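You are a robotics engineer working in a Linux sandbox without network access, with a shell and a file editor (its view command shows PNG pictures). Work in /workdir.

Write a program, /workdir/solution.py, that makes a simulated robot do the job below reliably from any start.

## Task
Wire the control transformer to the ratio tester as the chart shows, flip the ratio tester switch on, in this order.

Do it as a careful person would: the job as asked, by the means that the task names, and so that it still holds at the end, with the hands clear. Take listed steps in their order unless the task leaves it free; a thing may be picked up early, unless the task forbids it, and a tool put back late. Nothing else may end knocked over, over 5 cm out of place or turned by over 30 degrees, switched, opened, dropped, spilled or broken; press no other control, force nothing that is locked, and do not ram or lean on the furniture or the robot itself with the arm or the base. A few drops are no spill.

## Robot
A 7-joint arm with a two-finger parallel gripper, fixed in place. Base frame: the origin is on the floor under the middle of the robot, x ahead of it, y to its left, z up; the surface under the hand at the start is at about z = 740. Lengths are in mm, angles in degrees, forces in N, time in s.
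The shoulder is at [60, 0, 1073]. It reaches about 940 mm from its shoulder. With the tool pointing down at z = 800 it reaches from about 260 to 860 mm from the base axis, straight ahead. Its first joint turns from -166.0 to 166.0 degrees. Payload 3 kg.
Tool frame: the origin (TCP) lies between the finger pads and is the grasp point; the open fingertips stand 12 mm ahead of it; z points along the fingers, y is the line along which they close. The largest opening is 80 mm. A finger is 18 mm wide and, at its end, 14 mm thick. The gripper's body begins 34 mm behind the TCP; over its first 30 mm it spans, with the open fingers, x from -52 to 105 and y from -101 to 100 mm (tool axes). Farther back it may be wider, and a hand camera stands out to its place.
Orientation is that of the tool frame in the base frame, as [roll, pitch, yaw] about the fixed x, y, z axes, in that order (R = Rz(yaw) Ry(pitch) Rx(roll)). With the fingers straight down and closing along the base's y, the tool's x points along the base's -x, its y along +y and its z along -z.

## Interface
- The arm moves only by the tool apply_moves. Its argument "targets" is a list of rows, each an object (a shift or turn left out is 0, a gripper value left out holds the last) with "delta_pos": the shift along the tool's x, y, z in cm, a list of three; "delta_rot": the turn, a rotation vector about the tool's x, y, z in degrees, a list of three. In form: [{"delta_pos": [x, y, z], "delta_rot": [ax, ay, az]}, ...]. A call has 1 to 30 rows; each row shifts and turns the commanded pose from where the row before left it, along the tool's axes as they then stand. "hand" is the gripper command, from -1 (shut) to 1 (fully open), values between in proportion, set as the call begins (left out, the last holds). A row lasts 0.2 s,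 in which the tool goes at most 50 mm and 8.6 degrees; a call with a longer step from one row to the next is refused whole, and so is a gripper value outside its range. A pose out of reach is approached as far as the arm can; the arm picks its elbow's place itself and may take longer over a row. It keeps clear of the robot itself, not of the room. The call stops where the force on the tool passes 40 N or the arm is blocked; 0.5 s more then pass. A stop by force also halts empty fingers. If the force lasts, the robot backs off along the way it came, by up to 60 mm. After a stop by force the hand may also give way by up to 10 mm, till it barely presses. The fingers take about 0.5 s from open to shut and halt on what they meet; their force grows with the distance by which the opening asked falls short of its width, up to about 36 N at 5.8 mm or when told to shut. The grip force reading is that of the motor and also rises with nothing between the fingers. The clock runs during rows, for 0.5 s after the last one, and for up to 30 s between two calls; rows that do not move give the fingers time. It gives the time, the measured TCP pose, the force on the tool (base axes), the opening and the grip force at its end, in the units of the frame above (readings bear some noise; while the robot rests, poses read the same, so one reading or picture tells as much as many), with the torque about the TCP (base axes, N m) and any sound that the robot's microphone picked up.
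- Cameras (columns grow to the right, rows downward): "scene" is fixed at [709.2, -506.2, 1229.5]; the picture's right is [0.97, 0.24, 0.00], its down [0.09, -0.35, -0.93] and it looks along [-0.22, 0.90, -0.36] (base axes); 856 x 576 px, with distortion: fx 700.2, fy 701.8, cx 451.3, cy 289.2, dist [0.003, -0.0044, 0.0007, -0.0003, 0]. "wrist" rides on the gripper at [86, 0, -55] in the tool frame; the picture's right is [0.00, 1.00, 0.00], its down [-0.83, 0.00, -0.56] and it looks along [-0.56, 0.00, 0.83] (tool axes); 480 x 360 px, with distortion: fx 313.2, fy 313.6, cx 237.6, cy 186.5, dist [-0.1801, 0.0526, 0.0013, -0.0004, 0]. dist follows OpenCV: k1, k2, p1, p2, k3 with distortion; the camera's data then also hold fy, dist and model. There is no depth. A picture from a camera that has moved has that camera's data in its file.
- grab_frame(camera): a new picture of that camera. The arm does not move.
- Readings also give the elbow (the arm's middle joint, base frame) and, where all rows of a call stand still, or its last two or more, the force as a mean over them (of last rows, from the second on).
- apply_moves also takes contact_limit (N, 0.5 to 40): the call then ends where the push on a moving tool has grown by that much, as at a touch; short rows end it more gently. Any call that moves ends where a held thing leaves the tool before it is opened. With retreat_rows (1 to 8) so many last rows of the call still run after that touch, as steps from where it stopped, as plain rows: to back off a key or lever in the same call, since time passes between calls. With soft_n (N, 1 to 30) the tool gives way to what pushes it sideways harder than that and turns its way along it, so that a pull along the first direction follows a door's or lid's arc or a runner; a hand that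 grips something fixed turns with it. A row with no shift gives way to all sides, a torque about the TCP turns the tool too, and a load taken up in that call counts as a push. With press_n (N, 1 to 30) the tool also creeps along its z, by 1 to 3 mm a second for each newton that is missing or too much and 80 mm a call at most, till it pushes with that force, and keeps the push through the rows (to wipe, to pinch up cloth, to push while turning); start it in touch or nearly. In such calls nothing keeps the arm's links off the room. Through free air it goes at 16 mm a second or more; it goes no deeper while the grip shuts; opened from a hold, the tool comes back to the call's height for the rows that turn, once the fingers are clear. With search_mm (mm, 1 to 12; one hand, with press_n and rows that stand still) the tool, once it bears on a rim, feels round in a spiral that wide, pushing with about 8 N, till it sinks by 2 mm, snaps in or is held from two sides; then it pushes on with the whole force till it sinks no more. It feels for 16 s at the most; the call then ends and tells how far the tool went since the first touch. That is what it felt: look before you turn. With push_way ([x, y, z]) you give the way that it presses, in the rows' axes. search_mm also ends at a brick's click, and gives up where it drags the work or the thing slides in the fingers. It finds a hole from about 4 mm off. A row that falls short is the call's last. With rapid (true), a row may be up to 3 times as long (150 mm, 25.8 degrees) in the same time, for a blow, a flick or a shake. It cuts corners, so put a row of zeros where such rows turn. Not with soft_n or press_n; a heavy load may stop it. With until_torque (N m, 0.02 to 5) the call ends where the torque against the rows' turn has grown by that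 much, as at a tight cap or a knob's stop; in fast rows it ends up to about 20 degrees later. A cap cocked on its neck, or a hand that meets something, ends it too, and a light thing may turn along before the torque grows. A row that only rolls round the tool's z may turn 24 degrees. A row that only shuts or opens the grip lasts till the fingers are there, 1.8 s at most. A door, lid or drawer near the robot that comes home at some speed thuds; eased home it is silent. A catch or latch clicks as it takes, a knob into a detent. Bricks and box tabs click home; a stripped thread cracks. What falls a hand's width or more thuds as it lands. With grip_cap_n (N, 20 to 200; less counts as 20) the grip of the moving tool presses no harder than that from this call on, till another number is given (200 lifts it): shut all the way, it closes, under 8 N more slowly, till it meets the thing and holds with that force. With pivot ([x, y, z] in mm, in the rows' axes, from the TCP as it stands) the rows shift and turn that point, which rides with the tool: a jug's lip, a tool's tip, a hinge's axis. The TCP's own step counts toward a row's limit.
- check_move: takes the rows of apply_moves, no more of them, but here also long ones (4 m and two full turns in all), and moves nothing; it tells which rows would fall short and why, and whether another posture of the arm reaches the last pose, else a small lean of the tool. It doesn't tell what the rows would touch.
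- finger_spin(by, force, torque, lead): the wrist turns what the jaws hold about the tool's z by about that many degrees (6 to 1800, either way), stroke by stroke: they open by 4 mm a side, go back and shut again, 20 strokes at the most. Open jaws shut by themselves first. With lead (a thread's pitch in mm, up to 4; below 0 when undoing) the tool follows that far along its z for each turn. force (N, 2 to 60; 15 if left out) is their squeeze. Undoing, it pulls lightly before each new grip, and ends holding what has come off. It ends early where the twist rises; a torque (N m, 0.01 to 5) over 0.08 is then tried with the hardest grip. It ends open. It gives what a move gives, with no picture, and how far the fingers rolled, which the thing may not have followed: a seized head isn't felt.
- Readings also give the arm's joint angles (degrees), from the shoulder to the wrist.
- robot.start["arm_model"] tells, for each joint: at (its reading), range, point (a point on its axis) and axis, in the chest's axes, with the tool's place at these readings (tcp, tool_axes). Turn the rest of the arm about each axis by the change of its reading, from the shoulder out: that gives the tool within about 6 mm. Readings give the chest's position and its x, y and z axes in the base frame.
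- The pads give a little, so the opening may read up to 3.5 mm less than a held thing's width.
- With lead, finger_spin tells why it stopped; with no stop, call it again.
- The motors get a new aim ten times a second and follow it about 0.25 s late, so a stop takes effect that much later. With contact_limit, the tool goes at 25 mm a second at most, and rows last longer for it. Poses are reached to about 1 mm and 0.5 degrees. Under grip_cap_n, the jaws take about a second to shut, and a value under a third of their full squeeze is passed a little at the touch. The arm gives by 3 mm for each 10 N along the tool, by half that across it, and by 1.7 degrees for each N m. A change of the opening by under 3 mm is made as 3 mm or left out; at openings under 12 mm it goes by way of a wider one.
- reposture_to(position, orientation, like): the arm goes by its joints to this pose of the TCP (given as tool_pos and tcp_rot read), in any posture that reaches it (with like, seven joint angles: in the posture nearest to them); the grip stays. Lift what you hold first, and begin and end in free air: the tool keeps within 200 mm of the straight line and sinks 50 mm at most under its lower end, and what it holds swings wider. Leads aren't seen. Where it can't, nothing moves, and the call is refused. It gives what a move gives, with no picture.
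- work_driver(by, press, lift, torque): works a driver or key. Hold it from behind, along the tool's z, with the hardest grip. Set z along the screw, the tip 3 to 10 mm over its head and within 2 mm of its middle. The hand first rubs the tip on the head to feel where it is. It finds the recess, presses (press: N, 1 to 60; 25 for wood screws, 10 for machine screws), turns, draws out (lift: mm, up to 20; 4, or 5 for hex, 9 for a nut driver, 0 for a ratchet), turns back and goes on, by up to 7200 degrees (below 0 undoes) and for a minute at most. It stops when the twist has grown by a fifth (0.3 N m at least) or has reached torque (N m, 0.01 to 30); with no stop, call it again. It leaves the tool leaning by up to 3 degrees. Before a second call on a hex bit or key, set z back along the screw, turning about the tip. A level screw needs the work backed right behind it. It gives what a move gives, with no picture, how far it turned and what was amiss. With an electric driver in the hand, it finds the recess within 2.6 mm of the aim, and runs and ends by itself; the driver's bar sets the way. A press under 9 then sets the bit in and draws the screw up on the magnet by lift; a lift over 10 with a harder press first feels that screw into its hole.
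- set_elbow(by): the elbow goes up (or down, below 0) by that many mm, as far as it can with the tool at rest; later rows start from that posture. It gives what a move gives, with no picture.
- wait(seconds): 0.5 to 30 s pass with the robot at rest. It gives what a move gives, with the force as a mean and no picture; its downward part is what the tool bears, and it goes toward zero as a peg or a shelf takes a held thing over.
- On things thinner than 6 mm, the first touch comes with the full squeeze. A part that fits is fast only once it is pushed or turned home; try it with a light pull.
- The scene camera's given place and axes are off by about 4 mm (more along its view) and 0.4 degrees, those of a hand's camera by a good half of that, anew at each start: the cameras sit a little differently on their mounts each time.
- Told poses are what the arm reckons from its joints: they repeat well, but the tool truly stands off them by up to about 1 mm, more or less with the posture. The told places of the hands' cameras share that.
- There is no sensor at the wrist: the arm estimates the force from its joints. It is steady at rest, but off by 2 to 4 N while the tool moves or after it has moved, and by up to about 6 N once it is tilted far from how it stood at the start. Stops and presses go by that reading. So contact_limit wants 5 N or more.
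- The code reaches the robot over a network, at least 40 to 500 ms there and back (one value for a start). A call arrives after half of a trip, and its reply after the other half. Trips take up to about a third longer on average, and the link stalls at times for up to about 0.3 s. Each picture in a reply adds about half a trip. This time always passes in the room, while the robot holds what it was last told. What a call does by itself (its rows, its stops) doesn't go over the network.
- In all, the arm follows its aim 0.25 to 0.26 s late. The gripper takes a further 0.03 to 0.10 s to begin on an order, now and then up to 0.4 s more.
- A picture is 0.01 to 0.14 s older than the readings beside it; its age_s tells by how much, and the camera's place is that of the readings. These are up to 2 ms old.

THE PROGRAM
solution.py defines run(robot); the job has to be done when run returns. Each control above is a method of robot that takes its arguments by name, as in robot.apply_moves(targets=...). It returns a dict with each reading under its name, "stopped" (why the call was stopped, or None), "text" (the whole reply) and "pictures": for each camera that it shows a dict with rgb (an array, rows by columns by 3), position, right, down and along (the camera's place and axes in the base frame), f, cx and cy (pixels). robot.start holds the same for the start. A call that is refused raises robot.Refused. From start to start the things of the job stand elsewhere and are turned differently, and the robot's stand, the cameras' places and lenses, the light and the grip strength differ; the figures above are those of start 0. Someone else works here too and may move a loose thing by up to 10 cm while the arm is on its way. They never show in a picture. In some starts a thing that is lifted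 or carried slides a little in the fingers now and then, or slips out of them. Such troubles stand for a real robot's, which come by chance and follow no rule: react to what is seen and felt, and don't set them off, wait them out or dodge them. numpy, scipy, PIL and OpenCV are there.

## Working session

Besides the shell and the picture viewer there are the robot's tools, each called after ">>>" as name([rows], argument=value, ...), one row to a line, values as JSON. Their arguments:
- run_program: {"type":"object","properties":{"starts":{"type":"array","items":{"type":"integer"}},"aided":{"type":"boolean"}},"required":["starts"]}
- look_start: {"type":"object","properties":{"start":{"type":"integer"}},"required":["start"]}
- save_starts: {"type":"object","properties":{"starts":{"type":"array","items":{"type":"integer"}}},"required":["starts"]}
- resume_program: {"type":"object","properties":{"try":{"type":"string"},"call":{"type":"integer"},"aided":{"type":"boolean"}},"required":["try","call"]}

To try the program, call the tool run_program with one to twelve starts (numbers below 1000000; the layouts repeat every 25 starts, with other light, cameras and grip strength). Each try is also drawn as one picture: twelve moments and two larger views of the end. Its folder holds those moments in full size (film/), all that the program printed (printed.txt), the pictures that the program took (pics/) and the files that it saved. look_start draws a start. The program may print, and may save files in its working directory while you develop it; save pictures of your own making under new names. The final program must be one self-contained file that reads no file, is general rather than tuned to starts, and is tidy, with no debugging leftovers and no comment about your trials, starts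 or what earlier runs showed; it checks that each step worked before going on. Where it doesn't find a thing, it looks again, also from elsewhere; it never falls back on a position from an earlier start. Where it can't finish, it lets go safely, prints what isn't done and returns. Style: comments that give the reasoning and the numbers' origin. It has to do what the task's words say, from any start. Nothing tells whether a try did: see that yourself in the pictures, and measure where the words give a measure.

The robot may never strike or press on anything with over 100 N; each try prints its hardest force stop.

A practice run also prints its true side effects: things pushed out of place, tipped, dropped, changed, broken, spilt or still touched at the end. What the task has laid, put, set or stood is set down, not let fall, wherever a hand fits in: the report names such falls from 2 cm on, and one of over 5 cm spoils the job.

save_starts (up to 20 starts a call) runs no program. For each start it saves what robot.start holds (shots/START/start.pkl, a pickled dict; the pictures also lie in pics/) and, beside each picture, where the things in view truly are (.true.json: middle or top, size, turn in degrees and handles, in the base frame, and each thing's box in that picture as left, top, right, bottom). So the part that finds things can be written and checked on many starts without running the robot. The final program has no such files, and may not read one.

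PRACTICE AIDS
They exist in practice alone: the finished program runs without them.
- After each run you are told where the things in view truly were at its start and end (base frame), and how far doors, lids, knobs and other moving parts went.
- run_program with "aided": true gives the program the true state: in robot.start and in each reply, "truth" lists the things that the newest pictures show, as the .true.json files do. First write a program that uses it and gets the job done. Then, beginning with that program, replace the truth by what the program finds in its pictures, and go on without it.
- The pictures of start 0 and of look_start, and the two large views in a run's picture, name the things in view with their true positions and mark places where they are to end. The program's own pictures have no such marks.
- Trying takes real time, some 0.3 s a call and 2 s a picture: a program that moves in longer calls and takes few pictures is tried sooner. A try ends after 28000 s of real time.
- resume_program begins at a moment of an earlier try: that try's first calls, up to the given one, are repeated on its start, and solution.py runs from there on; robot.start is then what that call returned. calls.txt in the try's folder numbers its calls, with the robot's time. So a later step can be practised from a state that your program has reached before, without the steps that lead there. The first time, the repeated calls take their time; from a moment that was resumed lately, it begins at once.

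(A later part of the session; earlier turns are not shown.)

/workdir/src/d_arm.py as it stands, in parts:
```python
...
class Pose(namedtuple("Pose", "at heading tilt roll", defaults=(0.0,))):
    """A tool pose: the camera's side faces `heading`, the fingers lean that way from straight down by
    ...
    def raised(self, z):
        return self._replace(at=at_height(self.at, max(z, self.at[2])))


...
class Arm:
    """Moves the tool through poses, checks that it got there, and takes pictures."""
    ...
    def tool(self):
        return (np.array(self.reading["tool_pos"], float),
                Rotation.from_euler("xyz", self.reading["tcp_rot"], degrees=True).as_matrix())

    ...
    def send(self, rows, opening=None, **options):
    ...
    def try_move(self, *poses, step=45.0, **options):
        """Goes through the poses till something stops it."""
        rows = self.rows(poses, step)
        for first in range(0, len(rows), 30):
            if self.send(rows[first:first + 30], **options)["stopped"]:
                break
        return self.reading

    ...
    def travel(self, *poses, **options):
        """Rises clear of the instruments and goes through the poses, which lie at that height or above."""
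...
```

```bash
cd /workdir; cat src/c_bench.py src/d_arm.py
```

```text
# ---------------------------------------------------------------------------------------------------
# The leads on the bench
# ---------------------------------------------------------------------------------------------------

class Bench:
    """A plan of the bench at the lying plugs' height, 1 mm a pixel, kept up from the pictures."""

    CORNER = np.array([-500, -1100])        # the plan covers all that the arm can reach
    SIZE = (2200, 1600)

    def __init__(self):
        self.layers = {name: np.zeros(self.SIZE, np.float32) for name in (*CHART, "bare")}
        self.slant = np.zeros((*self.SIZE, 2), np.float32)     # line of sight: mm in plan per mm of height

    def update(self, view, instruments):
        """Enters what the picture shows of the bench within 45 degrees of straight down.

        Gives the area of solid brown outside the instruments, which tells that the transformer has moved.
        """
        height = view.eye[2] - PLUG_Z
        middle = view.eye[:2] - self.CORNER
        u0, v0 = np.maximum(np.int32(middle - height), 0)
        u1, v1 = np.minimum(np.int32(middle + height), self.SIZE[::-1])
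        x, y = np.meshgrid(np.arange(u0, u1) + self.CORNER[0], np.arange(v0, v1) + self.CORNER[1])
        points = np.float32(np.stack([x, y, np.full(x.shape, PLUG_Z)], -1))
        slant = (points[..., :2] - np.float32(view.eye[:2])) / np.float32(height)
        hidden = np.any([one.hides(view.eye, points[::3, ::3], 3) for one in instruments], 0)
        seen = view.shows(points) & (np.linalg.norm(slant, axis=-1) < 1)
        seen &= ~hidden.repeat(3, 0).repeat(3, 1)[:len(x), :x.shape[1]]
        rgb = view.colours(points)
        # Black counts against its surroundings within 15 mm. That leaves out shade and the dark floor.
        around = cv2.morphologyEx(np.minimum(rgb.max(-1), 1) * seen, cv2.MORPH_CLOSE, disc(31))
        around = cv2.blur(around * seen, (9, 9)) / np.maximum(cv2.blur(np.float32(seen), (9, 9)), 0.01)
        for name, layer in self.layers.items():
            if name == "black":
                values = paint(rgb / np.maximum(around, 0.5)[..., None], name) * (around > 0.5)
            else:
                values = paint(rgb, name)
            layer[v0:v1, u0:u1][seen] = values[seen]
        self.slant[v0:v1, u0:u1][seen] = slant[seen]
        return int(cv2.erode(np.uint8((paint(rgb, "brown") > 0.8) & seen), disc(9)).sum())

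    def forget(self, colour):
        self.layers[colour][:] = 0

    def at(self, name, points):
        return sample(self.layers[name], points[..., :2] - self.CORNER)

    def plug_score(self, colour, poses):
        """How much the plan looks like a plug at each pose: 1 for a 13 x 30 mm body with a cable behind.

        Seen aslant, the 13 mm high body looks wider and longer, so the places that should be free of
        its colour move out by as much.
        """
        slant = 6.5 * sample(self.slant, poses[:, :2] - self.CORNER)
        longer = np.abs((slant * way(poses[:, 2])[:, :2]).sum(1))
        wider = np.abs((slant * way(poses[:, 2] + 90)[:, :2]).sum(1))

        def mean(fs, ls):
            spots = grid(fs, ls, [0])
            spots = spots + np.sign(spots) * np.stack([longer, wider, 0 * wider], 1)[:, None] * (
                (np.abs(spots[:, 1:2]) > 6.5) * [0, 1, 0] + (np.abs(spots[:, :1] + 2) > 15) * [1, 0, 0])
            return self.at(colour, place(spots, poses)).mean(1)

        along = (-15, -10, -5, 0, 5, 9, 12)
        body, flanks = mean(along, (-5, 0, 5)), mean(along, (-8, 8))
        nose, shoulders, tail = mean((15, 19), (-4.5, 4.5)), mean((-22,), (-7, 7)), mean((-21, -25, -30), (0,))
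        ahead = mean((30, 33), (-2, 0, 2))
        return body - 0.5 * flanks - 0.4 * nose - 0.15 * shoulders - 0.25 * (1 - tail) - 0.1 * ahead

    def plugs(self, colour):
        """The poses (x, y, heading of the pin) of up to two plugs of a colour, the clearer first."""
        solid = cv2.blur(self.layers[colour], (9, 9))[::2, ::2]     # a 4 mm cable fills under half of this
        spots = np.argwhere(solid > 0.72)[:, ::-1] * 2 + self.CORNER
        spots = spots[::len(spots) // 1500 + 1]
        poses = np.c_[spots.repeat(36, 0), np.tile(np.arange(0, 360, 10), len(spots))].astype(float)
        scores = self.plug_score(colour, poses) if len(poses) else np.zeros(0)
        found = []
        while len(found) < 2 and len(scores) and scores.max() > 0.3:
            pose, score = climb(lambda near: self.plug_score(colour, near), poses[np.argmax(scores)],
                                np.array([1.0, 1.0, 4.0]), 3)
            taken = (np.abs(poses[:, :2] - pose[:2]) @ np.ones(2) < 60) & (
                np.abs((poses[:, :2] - pose[:2]) @ way(pose[2] + 90)[:2]) < 10)
            taken[np.argmax(scores)] = True
            scores[taken] = 0
            if score > 0.5:
                found.append(pose)
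        return found

    def cable(self, colour, start, heading):
        """Follows a cable from a point in steps of 6 mm; gives rows of x, y and the way back."""
        point, path, gap = at_height(start, 0), [], 0
        bends = np.arange(-40, 41, 5)
        while len(path) < LEAD_LENGTH / 6 and gap < 4:      # a crossing cable hides up to three steps
            ahead = point + way(heading + bends)[:, None] * np.array([3, 6, 9, 13])[:, None]
            seen = self.at(colour, ahead).mean(1)
            best = np.argmax(seen - 0.003 * np.abs(bends))
            gap = 0 if seen[best] > 0.25 else gap + 1
            heading += 0 if gap else bends[best]
            point = point + 6 * way(heading)
            path.append([*point[:2], heading + 180])
        return np.array(path[:len(path) - gap]).reshape(-1, 3)

    def lost_end(self, colour, anchor):
        """Where a lead whose plug can't be seen goes out of sight, as a pose pointing that way."""
        spots = np.argwhere(self.layers[colour][::3, ::3] > 0.6)[:, ::-1] * 3 + self.CORNER
        best = np.zeros((0, 3))
        for spot in spots[::len(spots) // 25 + 1]:
            headings = np.arange(0, 180, 10)
            lines = at_height(spot, 0) + way(headings)[:, None] * np.arange(-12, 13, 4)[:, None]
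            heading = headings[np.argmax(self.at(colour, lines).mean(1))]
            path = np.vstack([self.cable(colour, spot, heading)[::-1], self.cable(colour, spot, heading + 180)])
            ends_near = len(path) and min(apart(path[0], anchor), apart(path[-1], anchor)) < LEAD_LENGTH
            if ends_near and len(path) > len(best) and self.on_bench(path).mean() > 0.7:
                best = path
        if len(best) < 15:
            return None
        return max(best[1], best[-2], key=lambda end: apart(end, anchor)) + [0, 0, 180]

    def on_bench(self, poses):
        """Whether bench top is seen all round each place, 25 mm out (cables may hide a little of it)."""
        ring = way(np.arange(0, 360, 20)) * 25
        return self.at("bare", place(ring, np.atleast_2d(poses))).mean(1) > 0.7

    def clutter(self, colour, pose, fs, ls):
        """The share of the places (fs by ls about a pose) with a lead on them, but for the lead along its axis."""
        spots = grid(fs, ls, [0])
        points = place(spots, np.array([pose], float))[0]
        taken = [(self.at(name, points) > (0.7 if name == "black" else 0.45))
                 & ((name != colour) | (np.abs(spots[:, 1]) > 10)) for name in CHART]
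        return float(np.any(taken, 0).mean())


# ---------------------------------------------------------------------------------------------------
# The arm
# ---------------------------------------------------------------------------------------------------

class Pose(namedtuple("Pose", "at heading tilt roll", defaults=(0.0,))):
    """A tool pose: the camera's side faces `heading`, the fingers lean that way from straight down by
    `tilt`, and the whole is rolled about the heading by `roll` (above 0 lifts the hand's left end)."""

    @property
    def frame(self):
        """Columns: ahead, left and up, rolled."""
        return turn(UP, self.heading) @ turn((1, 0, 0), self.roll)

    @property
    def axes(self):
        return self.frame @ turn((0, 1, 0), -self.tilt) @ np.diag([1.0, -1.0, -1.0])

    def moved(self, shift):
        return self._replace(at=self.at + shift)

    def raised(self, z):
        return self._replace(at=at_height(self.at, max(z, self.at[2])))


def hand_points(opening):
    """Points on the gripper's skin in tool axes, from its given sizes and its outline in pictures."""

    def skin(*sides):
        points = grid(*[np.linspace(a, b, int((b - a) / 7) + 2) for a, b in sides])
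        return points[np.isin(points, [end for side in sides for end in side]).any(1)]

    parts = [skin((-20.5, 20.5), (-101, 101), (-58, -34)), skin((-28, 28), (-101, 101), (-80, -58)),
             skin((-52, -29), (-15, 15), (-83, -46)),
             skin((-13, 13), (-13, 13), (-13, 13)) @ turn((0, 1, 0), 34) + [94, 0, -67]]      # the camera
    for side in (-1, 1):
        for flare, zs in ((0, (-6, 12)), (6, (-15, -14)), (12, (-34, -23))):
            parts.append(skin((-9, 9), (opening / 2 + flare, opening / 2 + flare + 14), zs) * [1, side, 1])
    return np.vstack(parts)


class Arm:
    """Moves the tool through poses, checks that it got there, and takes pictures."""

    def __init__(self, robot):
        self.robot, self.reading = robot, robot.start
        chest = np.array(robot.start["chest axes"]).T
        self.shoulder = np.array(robot.start["chest position"]) + chest @ robot.start["arm_model"]["point"][0]
        self.mount_error, self.white = np.zeros(3), None

    @property
    def tool(self):
        return (np.array(self.reading["tool_pos"], float),
                Rotation.from_euler("xyz", self.reading["tcp_rot"], degrees=True).as_matrix())

    @property
    def pose(self):
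        at, axes = self.tool
        left = -axes[:, 1]
        upright = Pose(at, heading_of(np.cross(left, UP)), 0.0, np.degrees(np.arcsin(left[2])))
        ahead, _, up = axes[:, 2] @ upright.frame
        return upright._replace(tilt=np.degrees(np.arctan2(ahead, -up)))

    @property
    def opening(self):
        return self.reading["width"]

    def bearing(self, point):
        return heading_of(point[:2] - self.shoulder[:2])

    def unwound(self, pose):
        """The heading as the last joint reaches it, whose stops both lie about 60 degrees left of the bearing."""
        stop = self.bearing(pose.at) + 60
        return stop - (stop - pose.heading) % 360

    def between(self, first, last, share):
        """A pose on the way from one to another, turning the way that avoids the last joint's stops."""
        angles = np.array([[self.unwound(end), end.tilt, end.roll] for end in (first, last)])
        return Pose(first.at + share * (last.at - first.at), *(angles[0] + share * (angles[1] - angles[0])))

    def rows(self, poses, step, swing=7.5):
        """Rows from here through the poses, of at most `step` mm and `swing` degrees each."""
        rows, (at, axes) = [], self.tool
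        for first, last in zip((self.pose, *poses), poses):
            angles = [self.unwound(last) - self.unwound(first), last.tilt - first.tilt, last.roll - first.roll]
            count = int(max(np.linalg.norm(last.at - first.at) / step, np.linalg.norm(angles) / swing)) + 1
            for index in range(count):
                pose = self.between(first, last, (index + 1) / count)
                spin = Rotation.from_matrix(axes.T @ pose.axes).as_rotvec(degrees=True)
                rows.append({"delta_pos": ((pose.at - at) @ axes / 10).tolist(), "delta_rot": spin.tolist()})
                at, axes = pose.at, pose.axes
        return rows

    def reaches(self, *poses):
        """Whether the arm can rise, cross over, come down on the first pose and go on through the others."""
        # The wrist lies 207 mm behind the TCP and 88 mm to the side, and gets 720 mm from the shoulder.
        for pose in poses:
            flange, along = pose.at - 207 * pose.axes[:, 2] - self.shoulder, pose.axes[:, 2]
            if np.hypot(flange @ along, np.linalg.norm(np.cross(flange, along)) - 88) > 715:
                return False
        rows = self.rows((self.pose.raised(CLEAR_Z), poses[0].raised(CLEAR_Z), *poses), 150, 25)
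        try:
            return "every row is in reach" in self.robot.check_move(targets=rows)["text"]
        except self.robot.Refused:
            return False

    def send(self, rows, opening=None, **options):
        if opening is not None:
            options["hand"] = opening / 40 - 1
        try:
            self.reading = self.robot.apply_moves(targets=rows, **options)
        except self.robot.Refused as refusal:
            raise Trouble(f"a move was refused: {refusal}")
        return self.reading

    def is_at(self, pose, within=3.0):
        at, axes = self.tool
        return (np.linalg.norm(at - pose.at) < within
                and Rotation.from_matrix(axes.T @ pose.axes).magnitude() < np.radians(within))

    def try_move(self, *poses, step=45.0, **options):
        """Goes through the poses till something stops it."""
        rows = self.rows(poses, step)
        for first in range(0, len(rows), 30):
            if self.send(rows[first:first + 30], **options)["stopped"]:
                break
        return self.reading

    def move(self, *poses, within=3.0, **options):
        stopped = self.try_move(*poses, **options)["stopped"]
        if not self.is_at(poses[-1], within):
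            raise Trouble(f"the hand was stopped ({stopped or 'out of reach'})")

    def travel(self, *poses, **options):
        """Rises clear of the instruments and goes through the poses, which lie at that height or above."""
        stopped = self.try_move(self.pose.raised(CLEAR_Z), *poses, **options)["stopped"]
        if self.is_at(poses[-1]):
            return
        if stopped:
            raise Trouble(f"the hand was stopped ({stopped})")
        self.unwind(poses[-1].at)
        self.move(poses[-1])

    def unwind(self, near):
        """Frees joints that have run into their stops, by going to a plain elbow-up posture."""
        bearing = np.clip(self.bearing(near), -120, 120)
        self.try_move(self.pose.raised(CLEAR_Z + 55))       # a move by joints may sag 50 mm on the way
        rest = Pose(at_height(self.shoulder + 500 * way(bearing), CLEAR_Z + 150), bearing - 90, 0)
        try:
            self.reading = self.robot.reposture_to(
                position=rest.at.tolist(), like=[float(bearing), 5, 0, 125, 0, 50, -90],
                orientation=Rotation.from_matrix(rest.axes).as_euler("xyz", degrees=True).tolist())
        except self.robot.Refused as refusal:
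            raise Trouble(f"a move was refused: {refusal}")

    def grip(self, opening):
        """Opens or shuts the fingers in place; gives the opening reached."""
        return self.send([{"delta_pos": [0, 0, 0]}], opening)["width"]

    def picture(self):
        picture = self.robot.grab_frame(camera="wrist")["pictures"]["wrist"]
        view = View(picture, self.tool, self.opening, self.mount_error, self.white)
        self.white = view.white
        return view
```

```bash
cd /workdir; cat src/e_job.py; cat src/z_debug.py
```

```text
# ---------------------------------------------------------------------------------------------------
# The job
# ---------------------------------------------------------------------------------------------------

# A plug is held with the fingers leaning 25 degrees towards its pin and the TCP 7 mm behind its middle.
# The hand's body then stays 7 mm off the panel with the plug home, and the camera looks down on the pin.
GRIP_TILT = 25.0
GRIP_BACK = 7.0
GRIP_UP = 9.4               # TCP above the plug's axis: the leaning fingertips then clear the bench by 1 mm
CLEAR_Z = TABLE + 150.0     # TCP height at which fingers and held plug pass over core and switch
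ROLLS = sorted(range(-45, 46, 5), key=abs)

Held = namedtuple("Held", "colour middle")      # a plug in the fingers: its middle in tool axes


class Job:
    def __init__(self, robot):
        self.arm, self.bench = Arm(robot), Bench()
        self.tester = self.transformer = None
        self.last_seen = {}         # colour -> where to look first for its loose plug
        self.switched_on = False
        self.hands = {opening: hand_points(opening) for opening in (19, 28)}

    @property
    def instruments(self):
        return self.tester, self.transformer

    def ends(self, colour):
        return list(zip(self.instruments, CHART[colour]))

    def missing(self):
        """The plugs that are not home yet, as (colour, socket)."""
        return [(colour, socket) for colour in CHART for instrument, socket in self.ends(colour)
                if instrument is None or socket not in instrument.plugged]

    def anchor(self, colour):
        """Where the cable leaves this lead's inserted plug, or None while both ends are loose."""
        return next((instrument.point(-40, instrument.sockets[socket], SOCKET_Z)
                     for instrument, socket in self.ends(colour) if socket in instrument.plugged), None)

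    def clearance(self, pose, opening=28):
        points = pose.at + self.hands[opening] @ pose.axes.T
        return min(instrument.distance(points) for instrument in self.instruments)

    # ----- finding the instruments -----

    def calibrate(self):
        if self.arm.opening < 78:
            self.arm.grip(80)
        for _ in range(3):
            error = mount_error(self.arm.picture())
            if np.linalg.norm(error) < 15:      # five times the usual error
                self.arm.mount_error += error
                return

    def face(self, instrument):
        """Fixes an instrument's pose from in front of it, by its outline and then by its free sockets."""
        self.arm.travel(Pose(instrument.point(-55, 0, TABLE + 230), instrument.heading + 180, 0), opening=80)
        view = self.arm.picture()
        for search in (False, True):
            pose, score = (search_instrument(view, instrument.model, self.arm.shoulder) if search
                           else fit_instrument(view, instrument.model, instrument.pose))
            if score > 0.35 and self.adopt(view, instrument, pose):
                return True
        return False

    @staticmethod
    def adopt(view, instrument, pose):
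        """Takes over a pose from the outline if the free sockets are seen where it puts them."""
        trial = Instrument(instrument.model, pose)
        free = [socket for socket in trial.sockets if socket not in instrument.plugged]
        found = [(socket, *find_socket(view, trial, socket)) for socket in free]
        seen = [(trial.sockets[socket], trial.local(point)) for socket, point, contrast in found if contrast > 0.3]
        if len(seen) < len(free) - 1:
            return False
        if len(seen) > 2 and np.ptp([l for l, _ in seen]) > 100:
            ls, points = map(np.array, zip(*seen))
            slope, offset = np.polyfit(ls, points[:, 0], 1)
            pose = [*trial.point(offset, np.median(points[:, 1] - ls), 0)[:2], pose[2] - np.degrees(slope)]
        instrument.pose = np.array(pose)
        return True

    def find(self, instrument, around):
        """Sweeps the bench about a bearing till the instrument is found and confirmed from its front."""
        for reach, skew in itertools.product((330, 450), (0, 30, -30, 60, -60, 90, -90)):
            if abs(around + skew) > 130:
                continue
            at = at_height(self.arm.shoulder + reach * way(around + skew), TABLE + 370)
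            self.arm.travel(Pose(at, around + skew + 180, 0), opening=80)
            pose, score = search_instrument(self.arm.picture(), instrument.model, self.arm.shoulder)
            if score > 0.25 and apart(pose, self.arm.shoulder) < 950:
                instrument.pose = pose
                if self.face(instrument):
                    return
        raise Trouble(f"the {instrument.name} was not found")

    def find_instruments(self):
        tester, transformer = Instrument(TESTER, (0, 0, 0)), Instrument(TRANSFORMER, (0, 0, 0))
        # Work stands ahead of the robot or towards where the hand starts; half-way covers both.
        self.find(transformer, 20 + self.arm.bearing(self.arm.pose.at) / 4)
        self.find(tester, self.arm.bearing(transformer.pose) + 15)
        self.tester, self.transformer = tester, transformer

    def refind_transformer(self):
        """The transformer stands loose, so it may have been pushed or moved."""
        if not self.face(self.transformer):
            self.find(self.transformer, self.arm.bearing(self.transformer.pose))

    # ----- finding plugs -----

    def look(self, point, z=CLEAR_Z, heading=None):
        """Enters a picture from straight above a point (or as near as the arm gets) in the bench plan."""
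        bearing = self.arm.bearing(point)
        headings = ([] if heading is None else [heading]) + [bearing - 5]
        for nearer, heading in itertools.product(range(0, 400, 40), headings):
            pose = Pose(at_height(point, z) - 45 * way(heading) - nearer * way(bearing), heading, 30)
            if self.clearance(pose) > 15 and self.arm.reaches(pose):
                break
        else:
            return
        self.arm.travel(pose, opening=80)
        if self.bench.update(self.arm.picture(), self.instruments) > 400:      # 30 mm of the panel's top
            self.refind_transformer()

    def survey_places(self):
        """Places to look down on: beside and before the instruments first, then farther out."""
        right = self.tester.local(self.transformer.point(0, -95, 0))[1]
        near = [(-60, 270), (-60, right - 170), (-130, right / 2)]
        far = [(-190, 250), (-190, right - 150), (100, 330), (100, right - 220), (60, -120),
               (-60, 480), (-60, right - 380)]
        return [[self.tester.point(f, l, 0) for f, l in places] for places in (near, far)]

    def look_for(self, colour):
        """The loose plugs of a lead; failing those, the place where its cable goes out of sight."""
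        plugs = self.bench.plugs(colour)
        near, far = self.survey_places()
        hint = self.last_seen.get(colour)
        if hint is not None:
            near, far = [hint] + sorted(near, key=lambda p: apart(p, hint)), sorted(far, key=lambda p: apart(p, hint))
        for point in near + far:
            if plugs:
                break
            self.look(point, TABLE + 290)
            plugs = self.bench.plugs(colour)
        return plugs

    # ----- taking a plug -----

    def grip_pose(self, plug, margin=6.0):
        """The pose that takes a lying plug ready for its socket, or None. Shutting jaws square up a plug
        that lies up to 20 degrees askew, which helps by walls and at the last joint's stop."""
        for skew in (0, -8, 8, -16, 16):
            heading = plug[2] + skew
            pose = Pose(at_height(plug, PLUG_Z + GRIP_UP) - GRIP_BACK * way(plug[2]), heading, GRIP_TILT)
            # Wound the long way round, the wrist would twist the lead by a whole turn.
            if (self.arm.unwound(pose) > self.arm.bearing(plug) - 200 and self.clearance(pose) > margin
                    and self.arm.reaches(pose)):
                return pose
        return None

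    def is_tangled(self, colour, plug):
        """Whether another cable lies where the fingers come down, or under or over the plug."""
        beside = self.bench.clutter(colour, plug, np.arange(-17, 2, 2), np.arange(-27, 28, 2))
        along = self.bench.clutter(colour, plug, np.arange(-22, 23, 2), np.arange(-6, 7, 2))
        return beside > 0.015 or along > 0.02

    def effort(self, colour, plug):
        """How much work a plug is to take: 0 as it lies, 1 after moving it, 2 after pulling its cable."""
        if self.grip_pose(plug) and not self.is_tangled(colour, plug):
            return 0
        return 1 if self.pinch_pose(plug, 5) else 2

    def fetch(self, colour):
        """Takes a loose plug of the lead, after moving it to a better place if need be."""
        for _ in range(8):
            plugs = self.look_for(colour)
            if not plugs:
                anchor = self.anchor(colour)
                end = self.bench.lost_end(colour, self.tester.pose if anchor is None else anchor)
                if end is None:
                    raise Trouble(f"no loose {colour} plug was found")
                self.pull_out(colour, end)
                continue
            plug = min(plugs, key=lambda one: (self.effort(colour, one), apart(one, self.tester.pose)))
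            grip = self.grip_pose(plug)
            self.last_seen[colour] = plug
            self.look(plug, heading=grip and grip.heading)
            plugs = sorted(self.bench.plugs(colour), key=lambda one: apart(one, plug))
            if not plugs or apart(plugs[0], plug) > 25:     # someone has moved the lead
                self.bench.forget(colour)
                continue
            plug, effort = plugs[0], self.effort(colour, plugs[0])
            note("fetch", colour, plug, effort)
            if len(plugs) > 1:
                self.last_seen[colour] = plugs[1]
            if effort == 0:
                held = self.take(colour, plug)
                if held:
                    return held
            elif effort == 1:
                self.shift_plug(colour, plug)
            else:
                self.pull_out(colour, plug)
        raise Trouble(f"the {colour} plug could not be taken")

    def descend(self, pose, opening):
        """Comes down on a pose from above, the last 12 mm slowly."""
        self.arm.travel(pose.raised(CLEAR_Z), opening=opening)
        self.arm.move(pose.moved(12 * UP))
        self.arm.move(pose, step=5, within=6)

    def take(self, colour, plug):
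        grip = self.grip_pose(plug)
        self.descend(grip, 28)
        width = self.arm.grip(0)
        self.bench.forget(colour)
        at, axes = self.arm.tool
        middle = at_height(at + GRIP_BACK * way(grip.heading), PLUG_Z)
        held = Held(colour, (middle - at) @ axes)
        if 11 < width < 13.4:       # the pads give a little on the 13 mm body
            held = self.check_held(self.arm.picture(), held, 5)
            if held:
                return held
        self.let_go()
        return None

    def check_held(self, view, held, within):
        """The held plug with its place corrected from a picture; None if it is gone or has slid too far."""
        axes = view.tool_axes @ Pose(None, 0, GRIP_TILT).axes.T
        shift, score = find_nose(view, held.colour, view.tool_at + view.tool_axes @ held.middle, axes)
        note("nose", shift, score, self.arm.opening)
        if score < 0.45 or abs(shift[0]) > within or self.arm.opening < 11:
            return None
        return Held(held.colour, held.middle + axes[:, :2] @ shift @ view.tool_axes)

    def let_go(self):
        self.arm.grip(max(self.arm.opening + 10, 24))
        self.arm.move(self.arm.pose.raised(CLEAR_Z))

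    # ----- moving a lead to where its plug can be taken -----

    def pinch_pose(self, spot, above, turns=(0, 180)):
        """A pose with the fingertips `above` the bench and to both sides of a plug or cable, or None."""
        for tilt, half_turn in itertools.product((0, 15, -15, 28, -25), turns):
            tips = 12 * np.cos(np.radians(tilt)) + 9 * abs(np.sin(np.radians(tilt)))
            pose = Pose(at_height(spot, TABLE + above + tips), spot[2] + half_turn, tilt)
            if self.clearance(pose) > 7 and self.arm.reaches(pose):
                return pose
        return None

    def place_cost(self, colour, plug):
        """How poor a place is for a plug that is to be taken from there; infinite where it won't do."""
        anchor = self.anchor(colour)
        if not self.bench.on_bench(plug)[0] or anchor is not None and apart(plug, anchor) > LEAD_LENGTH - 110:
            return np.inf
        return 1500 * self.bench.clutter(colour, plug, np.arange(-35, 36, 4), np.arange(-38, 39, 4))

    def free_places(self, colour, near):
        """Poses to lay a plug down at, the best first: close by, bare, and facing away from the robot."""
        places = []
        for f, l in grid(np.arange(-210, 61, 30), np.arange(-690, 451, 30)):
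            point = self.tester.point(f, l, 0)
            if apart(point, near) < 330 and 380 < apart(point, self.arm.shoulder) < 760:
                bearing = self.arm.bearing(point)
                plug = np.array([*point[:2], bearing + np.clip(wrap(near[2] - bearing), -45, 10)])
                places.append((self.place_cost(colour, plug) + apart(point, near), plug))
        places.sort(key=lambda place_: place_[0])
        for cost, plug in places:
            if cost < np.inf and self.grip_pose(plug, 25):
                yield plug

    def lay_down(self, colour, grip, plug):
        """Lays a held plug down in a free place; `grip` is the pose that held it while it lay at `plug`."""
        for target in itertools.islice(self.free_places(colour, plug), 12):
            change = target[2] - plug[2]
            down = grip._replace(at=at_height(target, 0) + turn(UP, change) @ (grip.at - at_height(plug, 0))
                                 + 0.7 * UP, heading=grip.heading + change)
            twist = self.arm.unwound(down) - self.arm.unwound(grip)
            if abs(twist) < 200 and self.clearance(down) > 7 and self.arm.reaches(down):
                break
        else:
            raise Trouble(f"there is no free place for the {colour} plug")
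        self.carry_low(down, 30)
        self.arm.move(down.moved(8 * UP))
        self.arm.try_move(down, step=3, contact_limit=6)
        self.last_seen[colour] = target
        self.let_go()

    def carry_low(self, target, lift):
        """Goes to above the target as low as the instruments allow, so that a slip does no harm."""
        start = self.arm.pose
        for z in np.arange(target.at[2] + lift, CLEAR_Z + 20, 20):
            ends = start.raised(z), target.raised(z)
            path = [self.arm.between(*ends, share) for share in np.linspace(0, 1, 12)]
            if min(self.clearance(pose) for pose in path[1:]) > min(12, self.clearance(path[0]) - 1):
                break
        self.arm.move(*ends, step=30)

    def shift_plug(self, colour, plug):
        """Lifts a plug by the top of its body, with the fingertips over any cables, and lays it elsewhere."""
        # With the camera towards the robot the last joint is mid-range and can turn the plug either way.
        facing_out = abs(wrap(plug[2] - self.arm.bearing(plug))) < 100
        grip = self.pinch_pose(plug, 5, (180, 0) if facing_out else (0, 180))
        self.descend(grip, 26)
        try:
            if 10 < self.arm.grip(0) < 19:
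                self.lay_down(colour, grip._replace(at=self.arm.pose.at), plug)
            else:
                self.let_go()
        finally:
            self.bench.forget(colour)

    def pull_out(self, colour, plug):
        """Pinches the cable where the hand has room and draws the plug out into the open."""
        cable = self.bench.cable(colour, at_height(plug, 0) - 20 * way(plug[2]), plug[2] + 180)
        anchor, plans = self.anchor(colour), []
        for index in range(3, len(cable), 3):
            spot = cable[index]
            if (not self.bench.on_bench(spot)[0] or anchor is not None and apart(spot, anchor) < 110
                    or self.bench.clutter(colour, spot, np.arange(-13, 14, 2), np.arange(-27, 28, 2)) > 0.01):
                continue
            grip = self.pinch_pose(spot, 0.3, (180, 0) if abs(wrap(spot[2] - self.arm.bearing(spot))) < 100 else (0, 180))
            if grip:
                plans += self.pulls(colour, grip, np.vstack([cable[index::-1], plug]))
                if len(plans) > 20:
                    break
        for _, grip, end, landing in sorted(plans, key=lambda plan: plan[0])[:20]:
            if self.arm.reaches(grip, end):
                break
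        else:
            raise Trouble(f"the {colour} lead can't be reached")
        note("pull", grip, end, landing)
        self.descend(grip, 22)
        self.bench.forget(colour)
        if 0.8 < self.arm.grip(0) < 6:
            self.carry_low(end, 12)
            self.arm.move(end.moved(2 * UP), step=10, within=6)
            self.last_seen[colour] = landing
        self.let_go()

    def pulls(self, colour, grip, chain):
        """Straight pulls on a chain of places from the fingers to the plug: (cost, grip, end, plug's landing)."""
        anchor, plans = self.anchor(colour), []
        links = np.linalg.norm(np.diff(chain[:, :2], axis=0), axis=1)
        for skew in range(-100, 101, 20):
            pull = way(chain[0, 2] + 180 + skew)
            points = chain[:, :2].copy()
            for length in range(10, 221, 10):
                points[0] += 10 * pull[:2]
                for index, link in enumerate(links):        # each place trails after the one before it
                    slack = points[index + 1] - points[index]
                    points[index + 1] = points[index] + slack * min(1, link / max(np.linalg.norm(slack), 1e-6))
                end = grip._replace(at=grip.at + length * pull, heading=grip.heading + 0.6 * skew)
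                if (not self.bench.on_bench(at_height(end.at, 0))[0]
                        or anchor is not None and apart(end.at, anchor) > LEAD_LENGTH - 70 - links.sum()):
                    break
                if length % 30 or apart(points[-1], chain[-1]) < 40:
                    continue
                plug = np.array([*points[-1], heading_of(points[-1] - points[-2])])
                hold = Pose(at_height(plug, PLUG_Z + GRIP_UP), plug[2], GRIP_TILT)
                cost = (self.place_cost(colour, plug) + 0.5 * length + 0.3 * abs(skew) + 0.5 * links.sum()
                        + 12 * max(0, 35 - self.clearance(hold)) + 4 * max(0, apart(plug, self.arm.shoulder) - 740)
                        + 2 * max(0, wrap(plug[2] - self.arm.bearing(plug)) - 20))
                if (cost < np.inf and abs(self.arm.unwound(end) - self.arm.unwound(grip)) < 120
                        and self.clearance(end) > 7):
                    plans.append((cost, grip, end, plug))
        return plans

    # ----- plugging in -----

    @staticmethod
    def socket_pose(socket_at, heading, roll, middle, gap):
        """The pose that holds a plug on a socket's axis with its body `gap` mm short of home."""
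        pose = Pose(None, heading, GRIP_TILT, roll)
        return pose._replace(at=socket_at - (PLUG_NOSE + gap) * way(heading) - pose.axes @ middle)

    def socket_room(self, instrument, socket):
        """For each roll, the hand's room while plugging in: to the instruments, and to each other plug."""
        nominal = np.array([GRIP_BACK, 0, -GRIP_UP]) @ Pose(None, 0, GRIP_TILT).axes
        at = instrument.point(0, instrument.sockets[socket], SOCKET_Z)
        room = []
        for roll in ROLLS:
            poses = [self.socket_pose(at, instrument.heading, roll, nominal, gap) for gap in (0, 11, 22)]
            points = np.vstack([pose.at + self.hands[19] @ pose.axes.T for pose in poses])
            plugs = {name: other.distance(points, [other.plug_box(name)]) + 2      # a plug's place is exact
                     for colour in CHART for other, name in self.ends(colour) if name != socket}
            room.append((min(points[:, 2].min() - TABLE, *[one.distance(points, one.model["boxes"])
                                                           for one in self.instruments]), plugs))
        return room

    @staticmethod
    def best_roll(room, plugged):
        """The smallest roll that leaves 5 mm of room, else the roomiest; and that room.

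        The hand is 200 mm wide, so at a socket next to the other instrument its end has to be lifted over that.
        """
        left = [min(5.0, fixed, *[plugs[name] for name in plugged]) for fixed, plugs in room]
        return ROLLS[int(np.argmax(left))], max(left)

    def next_lead(self):
        """The lead to do next: none that takes the room another needs, and then the easiest to take."""
        missing = self.missing()
        colours = list(dict.fromkeys(colour for colour, _ in missing))
        rooms = {socket: self.socket_room(instrument, socket)
                 for colour in colours for instrument, socket in self.ends(colour)}

        def least_room(order):
            plugged, least = self.tester.plugged | self.transformer.plugged, 0.0
            for colour in order:
                for socket in set(CHART[colour]) - plugged:
                    least += 5 - self.best_roll(rooms[socket], plugged)[1]
                plugged = plugged | set(CHART[colour])
            return round(least)

        def effort(colour):
            efforts = [self.effort(colour, plug) + self.is_tangled(colour, plug) for plug in self.bench.plugs(colour)]
            return min(efforts, default=2)

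        efforts = {colour: effort(colour) for colour in colours}
        return min(itertools.permutations(colours), key=lambda order: (least_room(order), efforts[order[0]]))[0]

    def route(self, target):
        """Poses on the way to a target that lead round the panels' front, so the cable trails on the bench."""
        start = self.arm.pose.raised(CLEAR_Z)
        (f0, l0, _), (f1, l1, _) = self.tester.local(start.at), self.tester.local(target.at)
        corners = [self.tester.local(one.point(0, l, 0)) for one in self.instruments for l in (-95, 95)]
        lane = min([f1] + [f - 70 for f, l, _ in corners if min(l0, l1) - 40 < l < max(l0, l1) + 40])
        if f0 < lane + 20 and f1 < lane + 20:
            return [target]
        first = start._replace(at=self.tester.point(min(f0, lane), l0, CLEAR_Z))
        first = first._replace(heading=min(self.arm.unwound(start), self.arm.bearing(first.at) + 15))
        return [first, target._replace(at=self.tester.point(lane, l1, CLEAR_Z)), target]

    def aim(self, instrument, socket, held):
        """Looks at the socket and the held plug together from above; gives the socket's place and the plug."""
        for attempt in range(3):
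            # From here the panel is seen 25 degrees off its face; any flatter, its gloss hides the sockets.
            pose = Pose(instrument.point(-118, instrument.sockets[socket], CLEAR_Z), instrument.heading, 42)
            self.arm.travel(*self.route(pose))
            view = self.arm.picture()
            held = self.check_held(view, held, 2.5)
            if held is None:
                raise Trouble("the plug has slipped")
            if instrument is self.transformer:
                fitted, score = fit_instrument(view, instrument.model, instrument.pose)
                note("refit", fitted - instrument.pose, score)
                if score < 0.2 or apart(fitted, instrument.pose) > 4 or abs(fitted[2] - instrument.heading) > 2:
                    raise Trouble("the transformer has moved")
            at, contrast = find_socket(view, instrument, socket)
            note("socket", socket, instrument.local(at), contrast)
            if contrast > 0.3:
                return at, held
        raise Trouble(f"socket {socket} is not in sight")

    def plug_in(self, instrument, socket, held):
        at, held = self.aim(instrument, socket, held)
        roll, room = self.best_roll(self.socket_room(instrument, socket), self.tester.plugged | self.transformer.plugged)
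        note("roll", roll, room)
        pin = PLUG_TIP - PLUG_NOSE

        def pose(gap, left=0.0, up=0.0):
            exact = self.socket_pose(at, instrument.heading, roll, held.middle, gap)
            return exact.moved(exact.frame @ [0, left, up])

        def gap_now():
            return (pose(0).at - self.arm.tool[0]) @ way(instrument.heading)

        self.arm.travel(pose(pin + 8).raised(CLEAR_Z))
        self.arm.move(pose(pin + 8, up=0).moved(15 * UP), step=30)
        self.arm.move(pose(pin + 5), step=8)
        # A socket takes a pin from 1.7 mm off. Height is the least certain, so the touches go up and down first.
        for left, up in ((0, 0), (0, 2.2), (0, -2.2), (2.2, 1), (-2.2, -1), (-2.2, 1), (2.2, -1), (0, 4.4), (0, -4.4)):
            self.arm.move(pose(pin + 3, left, up), step=8)
            note("at", (self.arm.tool[0] - pose(pin + 3, left, up).at) @ pose(0).frame)
            reading = self.arm.try_move(pose(pin - 6, left, up), step=1.5, contact_limit=7)
            note("probe", left, up, gap_now(), reading["ft_force"], reading["stopped"])
            if gap_now() < pin - 2:
                break
        else:
            self.arm.move(pose(pin + 8), step=8)
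            raise Trouble(f"the pin did not find socket {socket}")
        self.push_home(instrument, gap_now)
        instrument.plugged.add(socket)
        self.leave_plug()

    def push_home(self, instrument, gap_now):
        """Pushes a started plug along its axis till it snaps in."""
        ahead = way(instrument.heading)
        for _ in range(8):
            gap = gap_now()
            reading = self.arm.try_move(self.arm.pose.moved(ahead * (gap + 2)), step=2, contact_limit=32)
            note("push", gap_now(), reading["ft_force"], reading["stopped"], reading.get("heard"), reading["width"])
            if "snap" in (reading.get("heard") or ""):
                return
        raise Trouble("the plug did not snap in")

    def leave_plug(self):
        """Opens just enough to pass the neighbouring plugs, and lifts off along the fingers' faces."""
        self.arm.grip(19)
        pose = self.arm.pose
        off = pose.moved(pose.frame @ [-3, 0, 24])
        self.arm.move(off, off.raised(CLEAR_Z), step=24)

    def connect(self, colour):
        """Plugs in the loose ends of a lead, the first into the instrument that it lies nearer to."""
        while any(colour == other for other, _ in self.missing()):
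            held = self.fetch(colour)
            instrument, socket = min([end for end in self.ends(colour) if end[1] not in end[0].plugged],
                                     key=lambda end: apart(end[0].pose, self.arm.pose.at))
            self.plug_in(instrument, socket, held)

    # ----- the switch -----

    def switch_on(self):
        f, l, z = LEVER
        start = Pose(self.tester.point(f - 36, l, z + 22), self.tester.heading, 0)
        self.arm.travel(start.raised(CLEAR_Z + 10), opening=0)
        self.arm.move(start, step=15)
        reading = self.arm.try_move(start.moved(27 * way(self.tester.heading)), step=2, contact_limit=32)
        note("switch", self.tester.local(self.arm.tool[0]), reading["text"])
        self.arm.move(start.moved(10 * way(self.tester.heading)), start.raised(CLEAR_Z + 30), step=20)
        self.look(self.tester.point(f, l, 0), TABLE + 220, self.tester.heading)
        self.look(self.tester.point(-40, 0, 0), TABLE + 220, self.tester.heading)
        self.look(self.transformer.point(-40, 0, 0), TABLE + 220, self.transformer.heading)
        self.switched_on = True

    def work(self):
        self.calibrate()
        self.find_instruments()
        note("instruments", self.tester.pose, self.transformer.pose)
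        for point in self.survey_places()[0][:2]:
            self.look(point, TABLE + 290)
        while self.missing():
            self.connect(self.next_lead())
        self.switch_on()


def run(robot):
    job = Job(robot)
    try:
        job.work()
    except Trouble as trouble:
        print("Not done:", trouble, job.missing())


import pickle, traceback
np.set_printoptions(precision=1, suppress=True, linewidth=200)
_LOG, _R = [], {}
def note(*a):
    def f(x):
        if isinstance(x, float): return f"{x:.2f}"
        if isinstance(x, Pose): return f"P({x.at} h{x.heading:.0f} t{x.tilt:.0f} r{x.roll:.0f})"
        return str(x)
    print(f"[{_R['n']}|{_R['t']:.0f}s]", *map(f, a))
class _Spy:
    def __init__(s, r): s._r, s.start, s.Refused = r, r.start, r.Refused
    def __getattr__(s, name):
        def call(**kw):
            out = getattr(s._r, name)(**kw); _R['n'] += 1; _R['t'] = out.get('time', _R['t'])
            _LOG.append((name, kw, out)); return out
        return call
_run = run
_init = Job.__init__
def _init2(self, robot): _init(self, robot); _R['job'] = self
Job.__init__ = _init2
_tinit = Trouble.__init__
def _tinit2(self, *a):
    _tinit(self, *a); r = _R['job'].arm.reading
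    note("TROUBLE", *a, '<'.join(f.name for f in traceback.extract_stack()[-2:-6:-1]), r['tool_pos'], r['joint angles'], r['ft_force'])
Trouble.__init__ = _tinit2
def run(robot):
    _R.update(n=0, t=0.0); _LOG.clear()
    try: _run(_Spy(robot))
    except Exception: traceback.print_exc(); print(traceback.format_exc())
    finally:
        note("end")
        pickle.dump((robot.start, _LOG), open("log.pkl", "wb"))
```

View /workdir/start0/pics/000_scene.png

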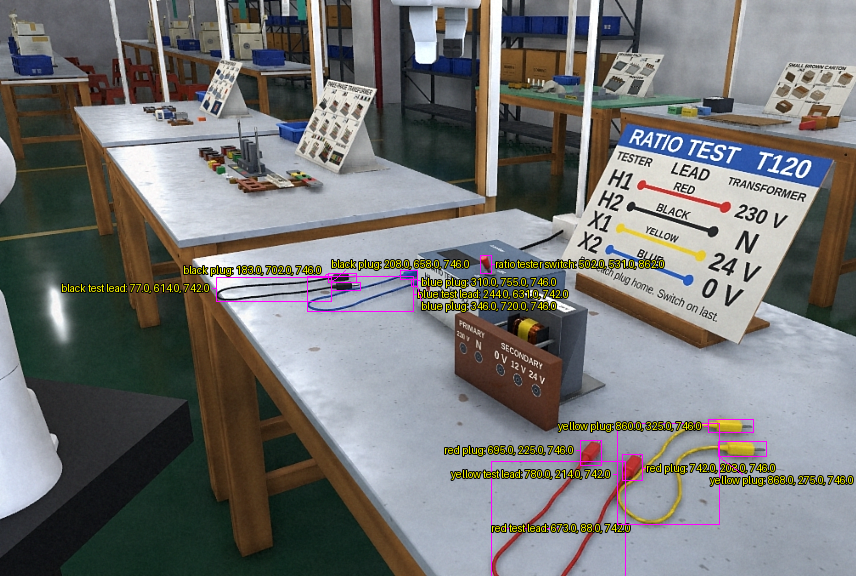

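```bash
cd /workdir; ls; cat lg.py; cat exp1.py | head -60; ls tries 2>/dev/null | tail
```

```text
__pycache__
base.py
build.sh
exp1.py
kin.py
lg.py
pics
runs
shots
solution.py
src
start0
t1.py
t10.py
t11.py
t12.py
t13.py
t14.py
t15.py
t16.py
t2.py
t3.py
t4.py
t5.py
t6.py
t7.py
t8.py
t9.py
tools.py
tv.py
v
import sys,pickle,numpy as np
st,L=pickle.load(open(f'runs/{sys.argv[1]}/log.pkl','rb'))
a,b=(int(sys.argv[2]),int(sys.argv[3])) if len(sys.argv)>2 else (0,9999)
for i,(n,kw,o) in enumerate(L,1):
    if not a<=i<=b: continue
    if n=='check_move': print(i,'check',o['text'][:110]); continue
    if n=='grab_frame':
        print(i,'pic',[(t['name'],t['centre'],t['yaw']) for t in o.get('truth',[]) if 'plug' in t['name']] if len(sys.argv)>4 else ''); continue
    print(i,n[:5],len(kw.get('targets',[])),{k:round(v,2) for k,v in kw.items() if isinstance(v,(int,float))},o['time'],o['tool_pos'],o['tcp_rot'],np.round(o['joint angles']).astype(int).tolist(),o['ft_force'],o['width'],o['stopped'] or '',o.get('heard',''))

def run(robot):
    a=Arm(robot)
    p=Pose(np.array([500,300,830.]),20,25); a.travel(p.raised(890)); a.move(p); print(a.tool[0]-p.at)
    o=a.tool[0]
    for i in range(8): a.send([{'delta_pos':[0,0.03,0]}]); print('small',(a.tool[0]-o)@a.tool[1])
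    a.move(p)
    for i in range(3): a.move(p); print('again',a.tool[0]-p.at)
    rng=np.random.default_rng(0); E=[]
    for i in range(16):
        q=p.moved(rng.normal(size=3)*(3 if i<8 else 15)); a.move(q,step=8); e=a.tool[0]-q.at; a.move(q); E.append([*e,*(a.tool[0]-q.at)])
    print(np.array(E))
    # press on the bench, then come back
    d=Pose(np.array([500,300,749.]),20,25); a.move(d.moved(15*UP)); r=a.try_move(d,step=3); print(r['tool_pos'],r['ft_force'],r['stopped'])
    r=a.send([{'delta_pos':[0,0,0]}]); print(r['tool_pos'],r['ft_force'])
    r=a.try_move(d.moved(30*UP)); print(r['tool_pos'],r['ft_force'])
    r=a.try_move(d.moved(40*UP)); print(r['tool_pos'],r['ft_force'])
    r=a.try_move(d,step=3,contact_limit=7); print(r['tool_pos'],r['ft_force'],r['stopped'])
    r=a.try_move(d.moved(30*UP)); print(r['tool_pos'],r['ft_force'])
```

```bash
cd /workdir; cat > exp1.py <<'EOF'

def run(robot):
    a=Arm(robot)
    p=Pose(np.array([400,290,800.]),20,25); a.travel(p.raised(890)); a.try_move(p); print('at',a.tool[0]-p.at)
    ax=p.axes
    def go(d,n=1,**k):
        r=a.send([{'delta_pos':(np.array(d,float)@ax/10/n).tolist()}]*n,**k); print(d,k,'->',r['tool_pos'],r['tcp_rot'],r['ft_force'],r['stopped']); return r
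    rng=np.random.default_rng(0); c=a.tool[0].copy(); E=[]
    for i in range(12):
        d=rng.normal(size=3)*(3 if i<6 else 12); r=a.send([{'delta_pos':(d@ax/20).tolist()}]*2); c+=d; E.append(a.tool[0]-c)
    print(np.array(E))
    go(np.array([400,290,770])-c,3)
    go([0,0,-19],6)
    go([0,0,0])
    go([0,0,19],2)
    go([0,0,-30],10,contact_limit=7)
    go([0,0,0])
    go([0,0,20],2)
    go([0,0,-40],10)
    go([0,0,0])
    go([0,0,20],2)
    go([0,0,-40],10,contact_limit=25)
    go([0,0,20],2)
    print(a.reading['text']); print(a.reading.keys())
EOF
cat src/a_head.py src/b_view.py src/c_bench.py src/d_arm.py > solution.py; echo "CLEAR_Z=890
np.set_printoptions(precision=1,suppress=True)" >> solution.py; cat exp1.py >> solution.py; python - <<'EOF'
import json,glob
for t in json.load(open(glob.glob('/workdir/shots/0/*scene.true.json')[0] if glob.glob('/workdir/shots/0/*scene.true.json') else glob.glob('/workdir/shots/0/**/*scene.true.json',recursive=True)[0])): print(t if not isinstance(t,dict) else {k:t[k] for k in t if k in('name','centre','yaw','size')})
EOF
```

```text
time_s
things
```

>>> run_program(starts=[0], aided=true)

```text
start 0: the program ran to its end; ended at 38 s after 26 calls; force stops 2, the hardest at 49 N; side effects: none; picture: runs/012_start0/film.png
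truly, at the start (base frame, mm): red test lead middle [673.0, 88.0, 742.0]; red plug middle [695.0, 225.0, 746.0], turned -19.0 degrees; red plug middle [742.0, 208.0, 746.0], turned -19.0 degrees; black test lead middle [77.0, 614.0, 742.0]; black plug middle [183.0, 702.0, 746.0], turned -61.0 degrees; black plug middle [208.0, 658.0, 746.0], turned -61.0 degrees; yellow test lead middle [780.0, 214.0, 742.0]; yellow plug middle [860.0, 325.0, 746.0], turned -81.0 degrees; yellow plug middle [868.0, 275.0, 746.0], turned -81.0 degrees; blue test lead middle [244.0, 631.0, 742.0]; blue plug middle [310.0, 755.0, 746.0], turned -44.0 degrees; blue plug middle [346.0, 720.0, 746.0], turned -44.0 degrees; ratio tester switch middle [502.0, 531.0, 862.0], turned to -25.0 degrees (shut -25.0, open 25.0)
truly, at the end (base frame, mm): red test lead middle [673.0, 88.0, 742.0]; red plug middle [695.0, 225.0, 746.0], turned -19.0 degrees; red plug middle [742.0, 208.0, 746.0], turned -19.0 degrees; black test lead middle [77.0, 614.0, 742.0]; yellow test lead middle [780.0, 214.0, 742.0]; yellow plug middle [860.0, 325.0, 746.0], turned -81.0 degrees; yellow plug middle [868.0, 275.0, 746.0], turned -81.0 degrees; blue test lead middle [244.0, 631.0, 742.0]; blue plug middle [310.0, 755.0, 746.0], turned -44.0 degrees; blue plug middle [346.0, 720.0, 746.0], turned -44.0 degrees; ratio tester switch middle [502.0, 531.0, 862.0], turned to -25.0 degrees (shut -25.0, open 25.0); control transformer middle [610.0, 379.0, 802.0], turned -39.0 degrees
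truly, parts that move: ratio tester switch turns from -25 (shut) to 25 (open) degrees: -25 at the start, -25 to -25 on the way, -25 at the end
at [0.2 0.5 0.1]
[[ 0.5  0.3 -0. ]
 [ 0.5  0.3  0.1]
 [ 0.3 -0.2 -0.4]
 [ 0.5 -0.3 -0.1]
 [-0.   0.1 -0.4]
 [-0.  -0.7 -0.1]
 [ 0.1  0.  -0.5]
 [-0.4 -0.7 -0.4]
 [-0.3 -0.4 -0.3]
 [-0.3 -0.  -0. ]
 [-0.  -0.  -0.5]
 [ 0.4 -0.5  0. ]]
[ -7.3   2.6 -25.2] {} -> [400.3, 289.7, 769.0] [-180.0, -25.0, 19.9] [-0.1, 0.6, 2.2] None
[0, 0, -19] {} -> [400.8, 289.4, 755.0] [-180.0, -25.1, 19.9] [-1.0, -1.3, 13.5] None
[0, 0, 0] {} -> [400.8, 289.4, 755.0] [-180.0, -25.1, 19.9] [-1.2, -1.5, 13.7] None
[0, 0, 19] {} -> [400.5, 289.3, 769.2] [180.0, -25.0, 19.8] [0.3, -0.2, -0.4] None
[0, 0, -30] {'contact_limit': 7} -> [399.9, 289.0, 755.0] [180.0, -25.0, 19.8] [0.1, -0.4, 0.8] stopped in row 7: the force on the tool changed by as much as was asked; the commanded pose now lies on the row's line, as far along as the tool got
[0, 0, 0] {} -> [400.1, 289.0, 755.0] [180.0, -25.0, 19.8] [-0.1, -0.3, 1.0] None
[0, 0, 20] {} -> [399.8, 290.0, 775.0] [180.0, -25.0, 19.9] [-1.4, -1.3, 0.1] None
[0, 0, -40] {} -> [398.8, 289.6, 755.9] [179.8, -25.3, 19.9] [-0.6, -0.4, 0.1] stopped in row 10: the force on the tool passed its limit at 49 N (the readings are from after the stop); the commanded pose is now the measured one
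[0, 0, 0] {} -> [399.7, 290.3, 755.0] [-180.0, -25.4, 19.8] [-0.4, -0.3, 0.2] None
[0, 0, 20] {} -> [399.4, 290.5, 774.6] [-180.0, -25.4, 19.9] [-0.1, -0.1, -0.7] None
[0, 0, -40] {'contact_limit': 25} -> [399.3, 289.9, 755.3] [-180.0, -25.4, 19.8] [-1.2, -1.6, 2.1] stopped in row 7: the force on the tool passed its limit at 40 N (the readings are from after the stop); the commanded pose is now the measured one
[0, 0, 20] {} -> [399.3, 289.8, 775.3] [-180.0, -25.4, 19.8] [-1.2, -1.4, 0.7] None
time: 38.1
tool_pos: [399.3, 289.8, 775.3]
tcp_rot: [-180.0, -25.4, 19.8]
ft_force: [-1.2, -1.4, 0.7]
ft_torque: [0.54, 0.06, 0.09]
width: 80.0
finger_force: 0.0
joint angles: [25.0, 23.9, 9.1, 138.3, -126.6, 11.4, -42.2]
elbow: [238.0, 97.0, 1328.9]
joints allow a turn about the tool's z of: [220.0, -220.0]
chest position: [0.1, -0.2, 1073.0]
chest axes: [[1.0, 0.0, 0.0], [0.0, 1.0, 0.0], [0.0, 0.0, 1.0]]
stops so far: 2, the hardest at 49 N
dict_keys(['stopped', 'text', 'time', 'tool_pos', 'tcp_rot', 'ft_force', 'ft_torque', 'width', 'finger_force', 'joint angles', 'elbow', "joints allow a turn about the tool's z of", 'chest position', 'chest axes', 'stops so far', 'truth', 'pictures'])
```

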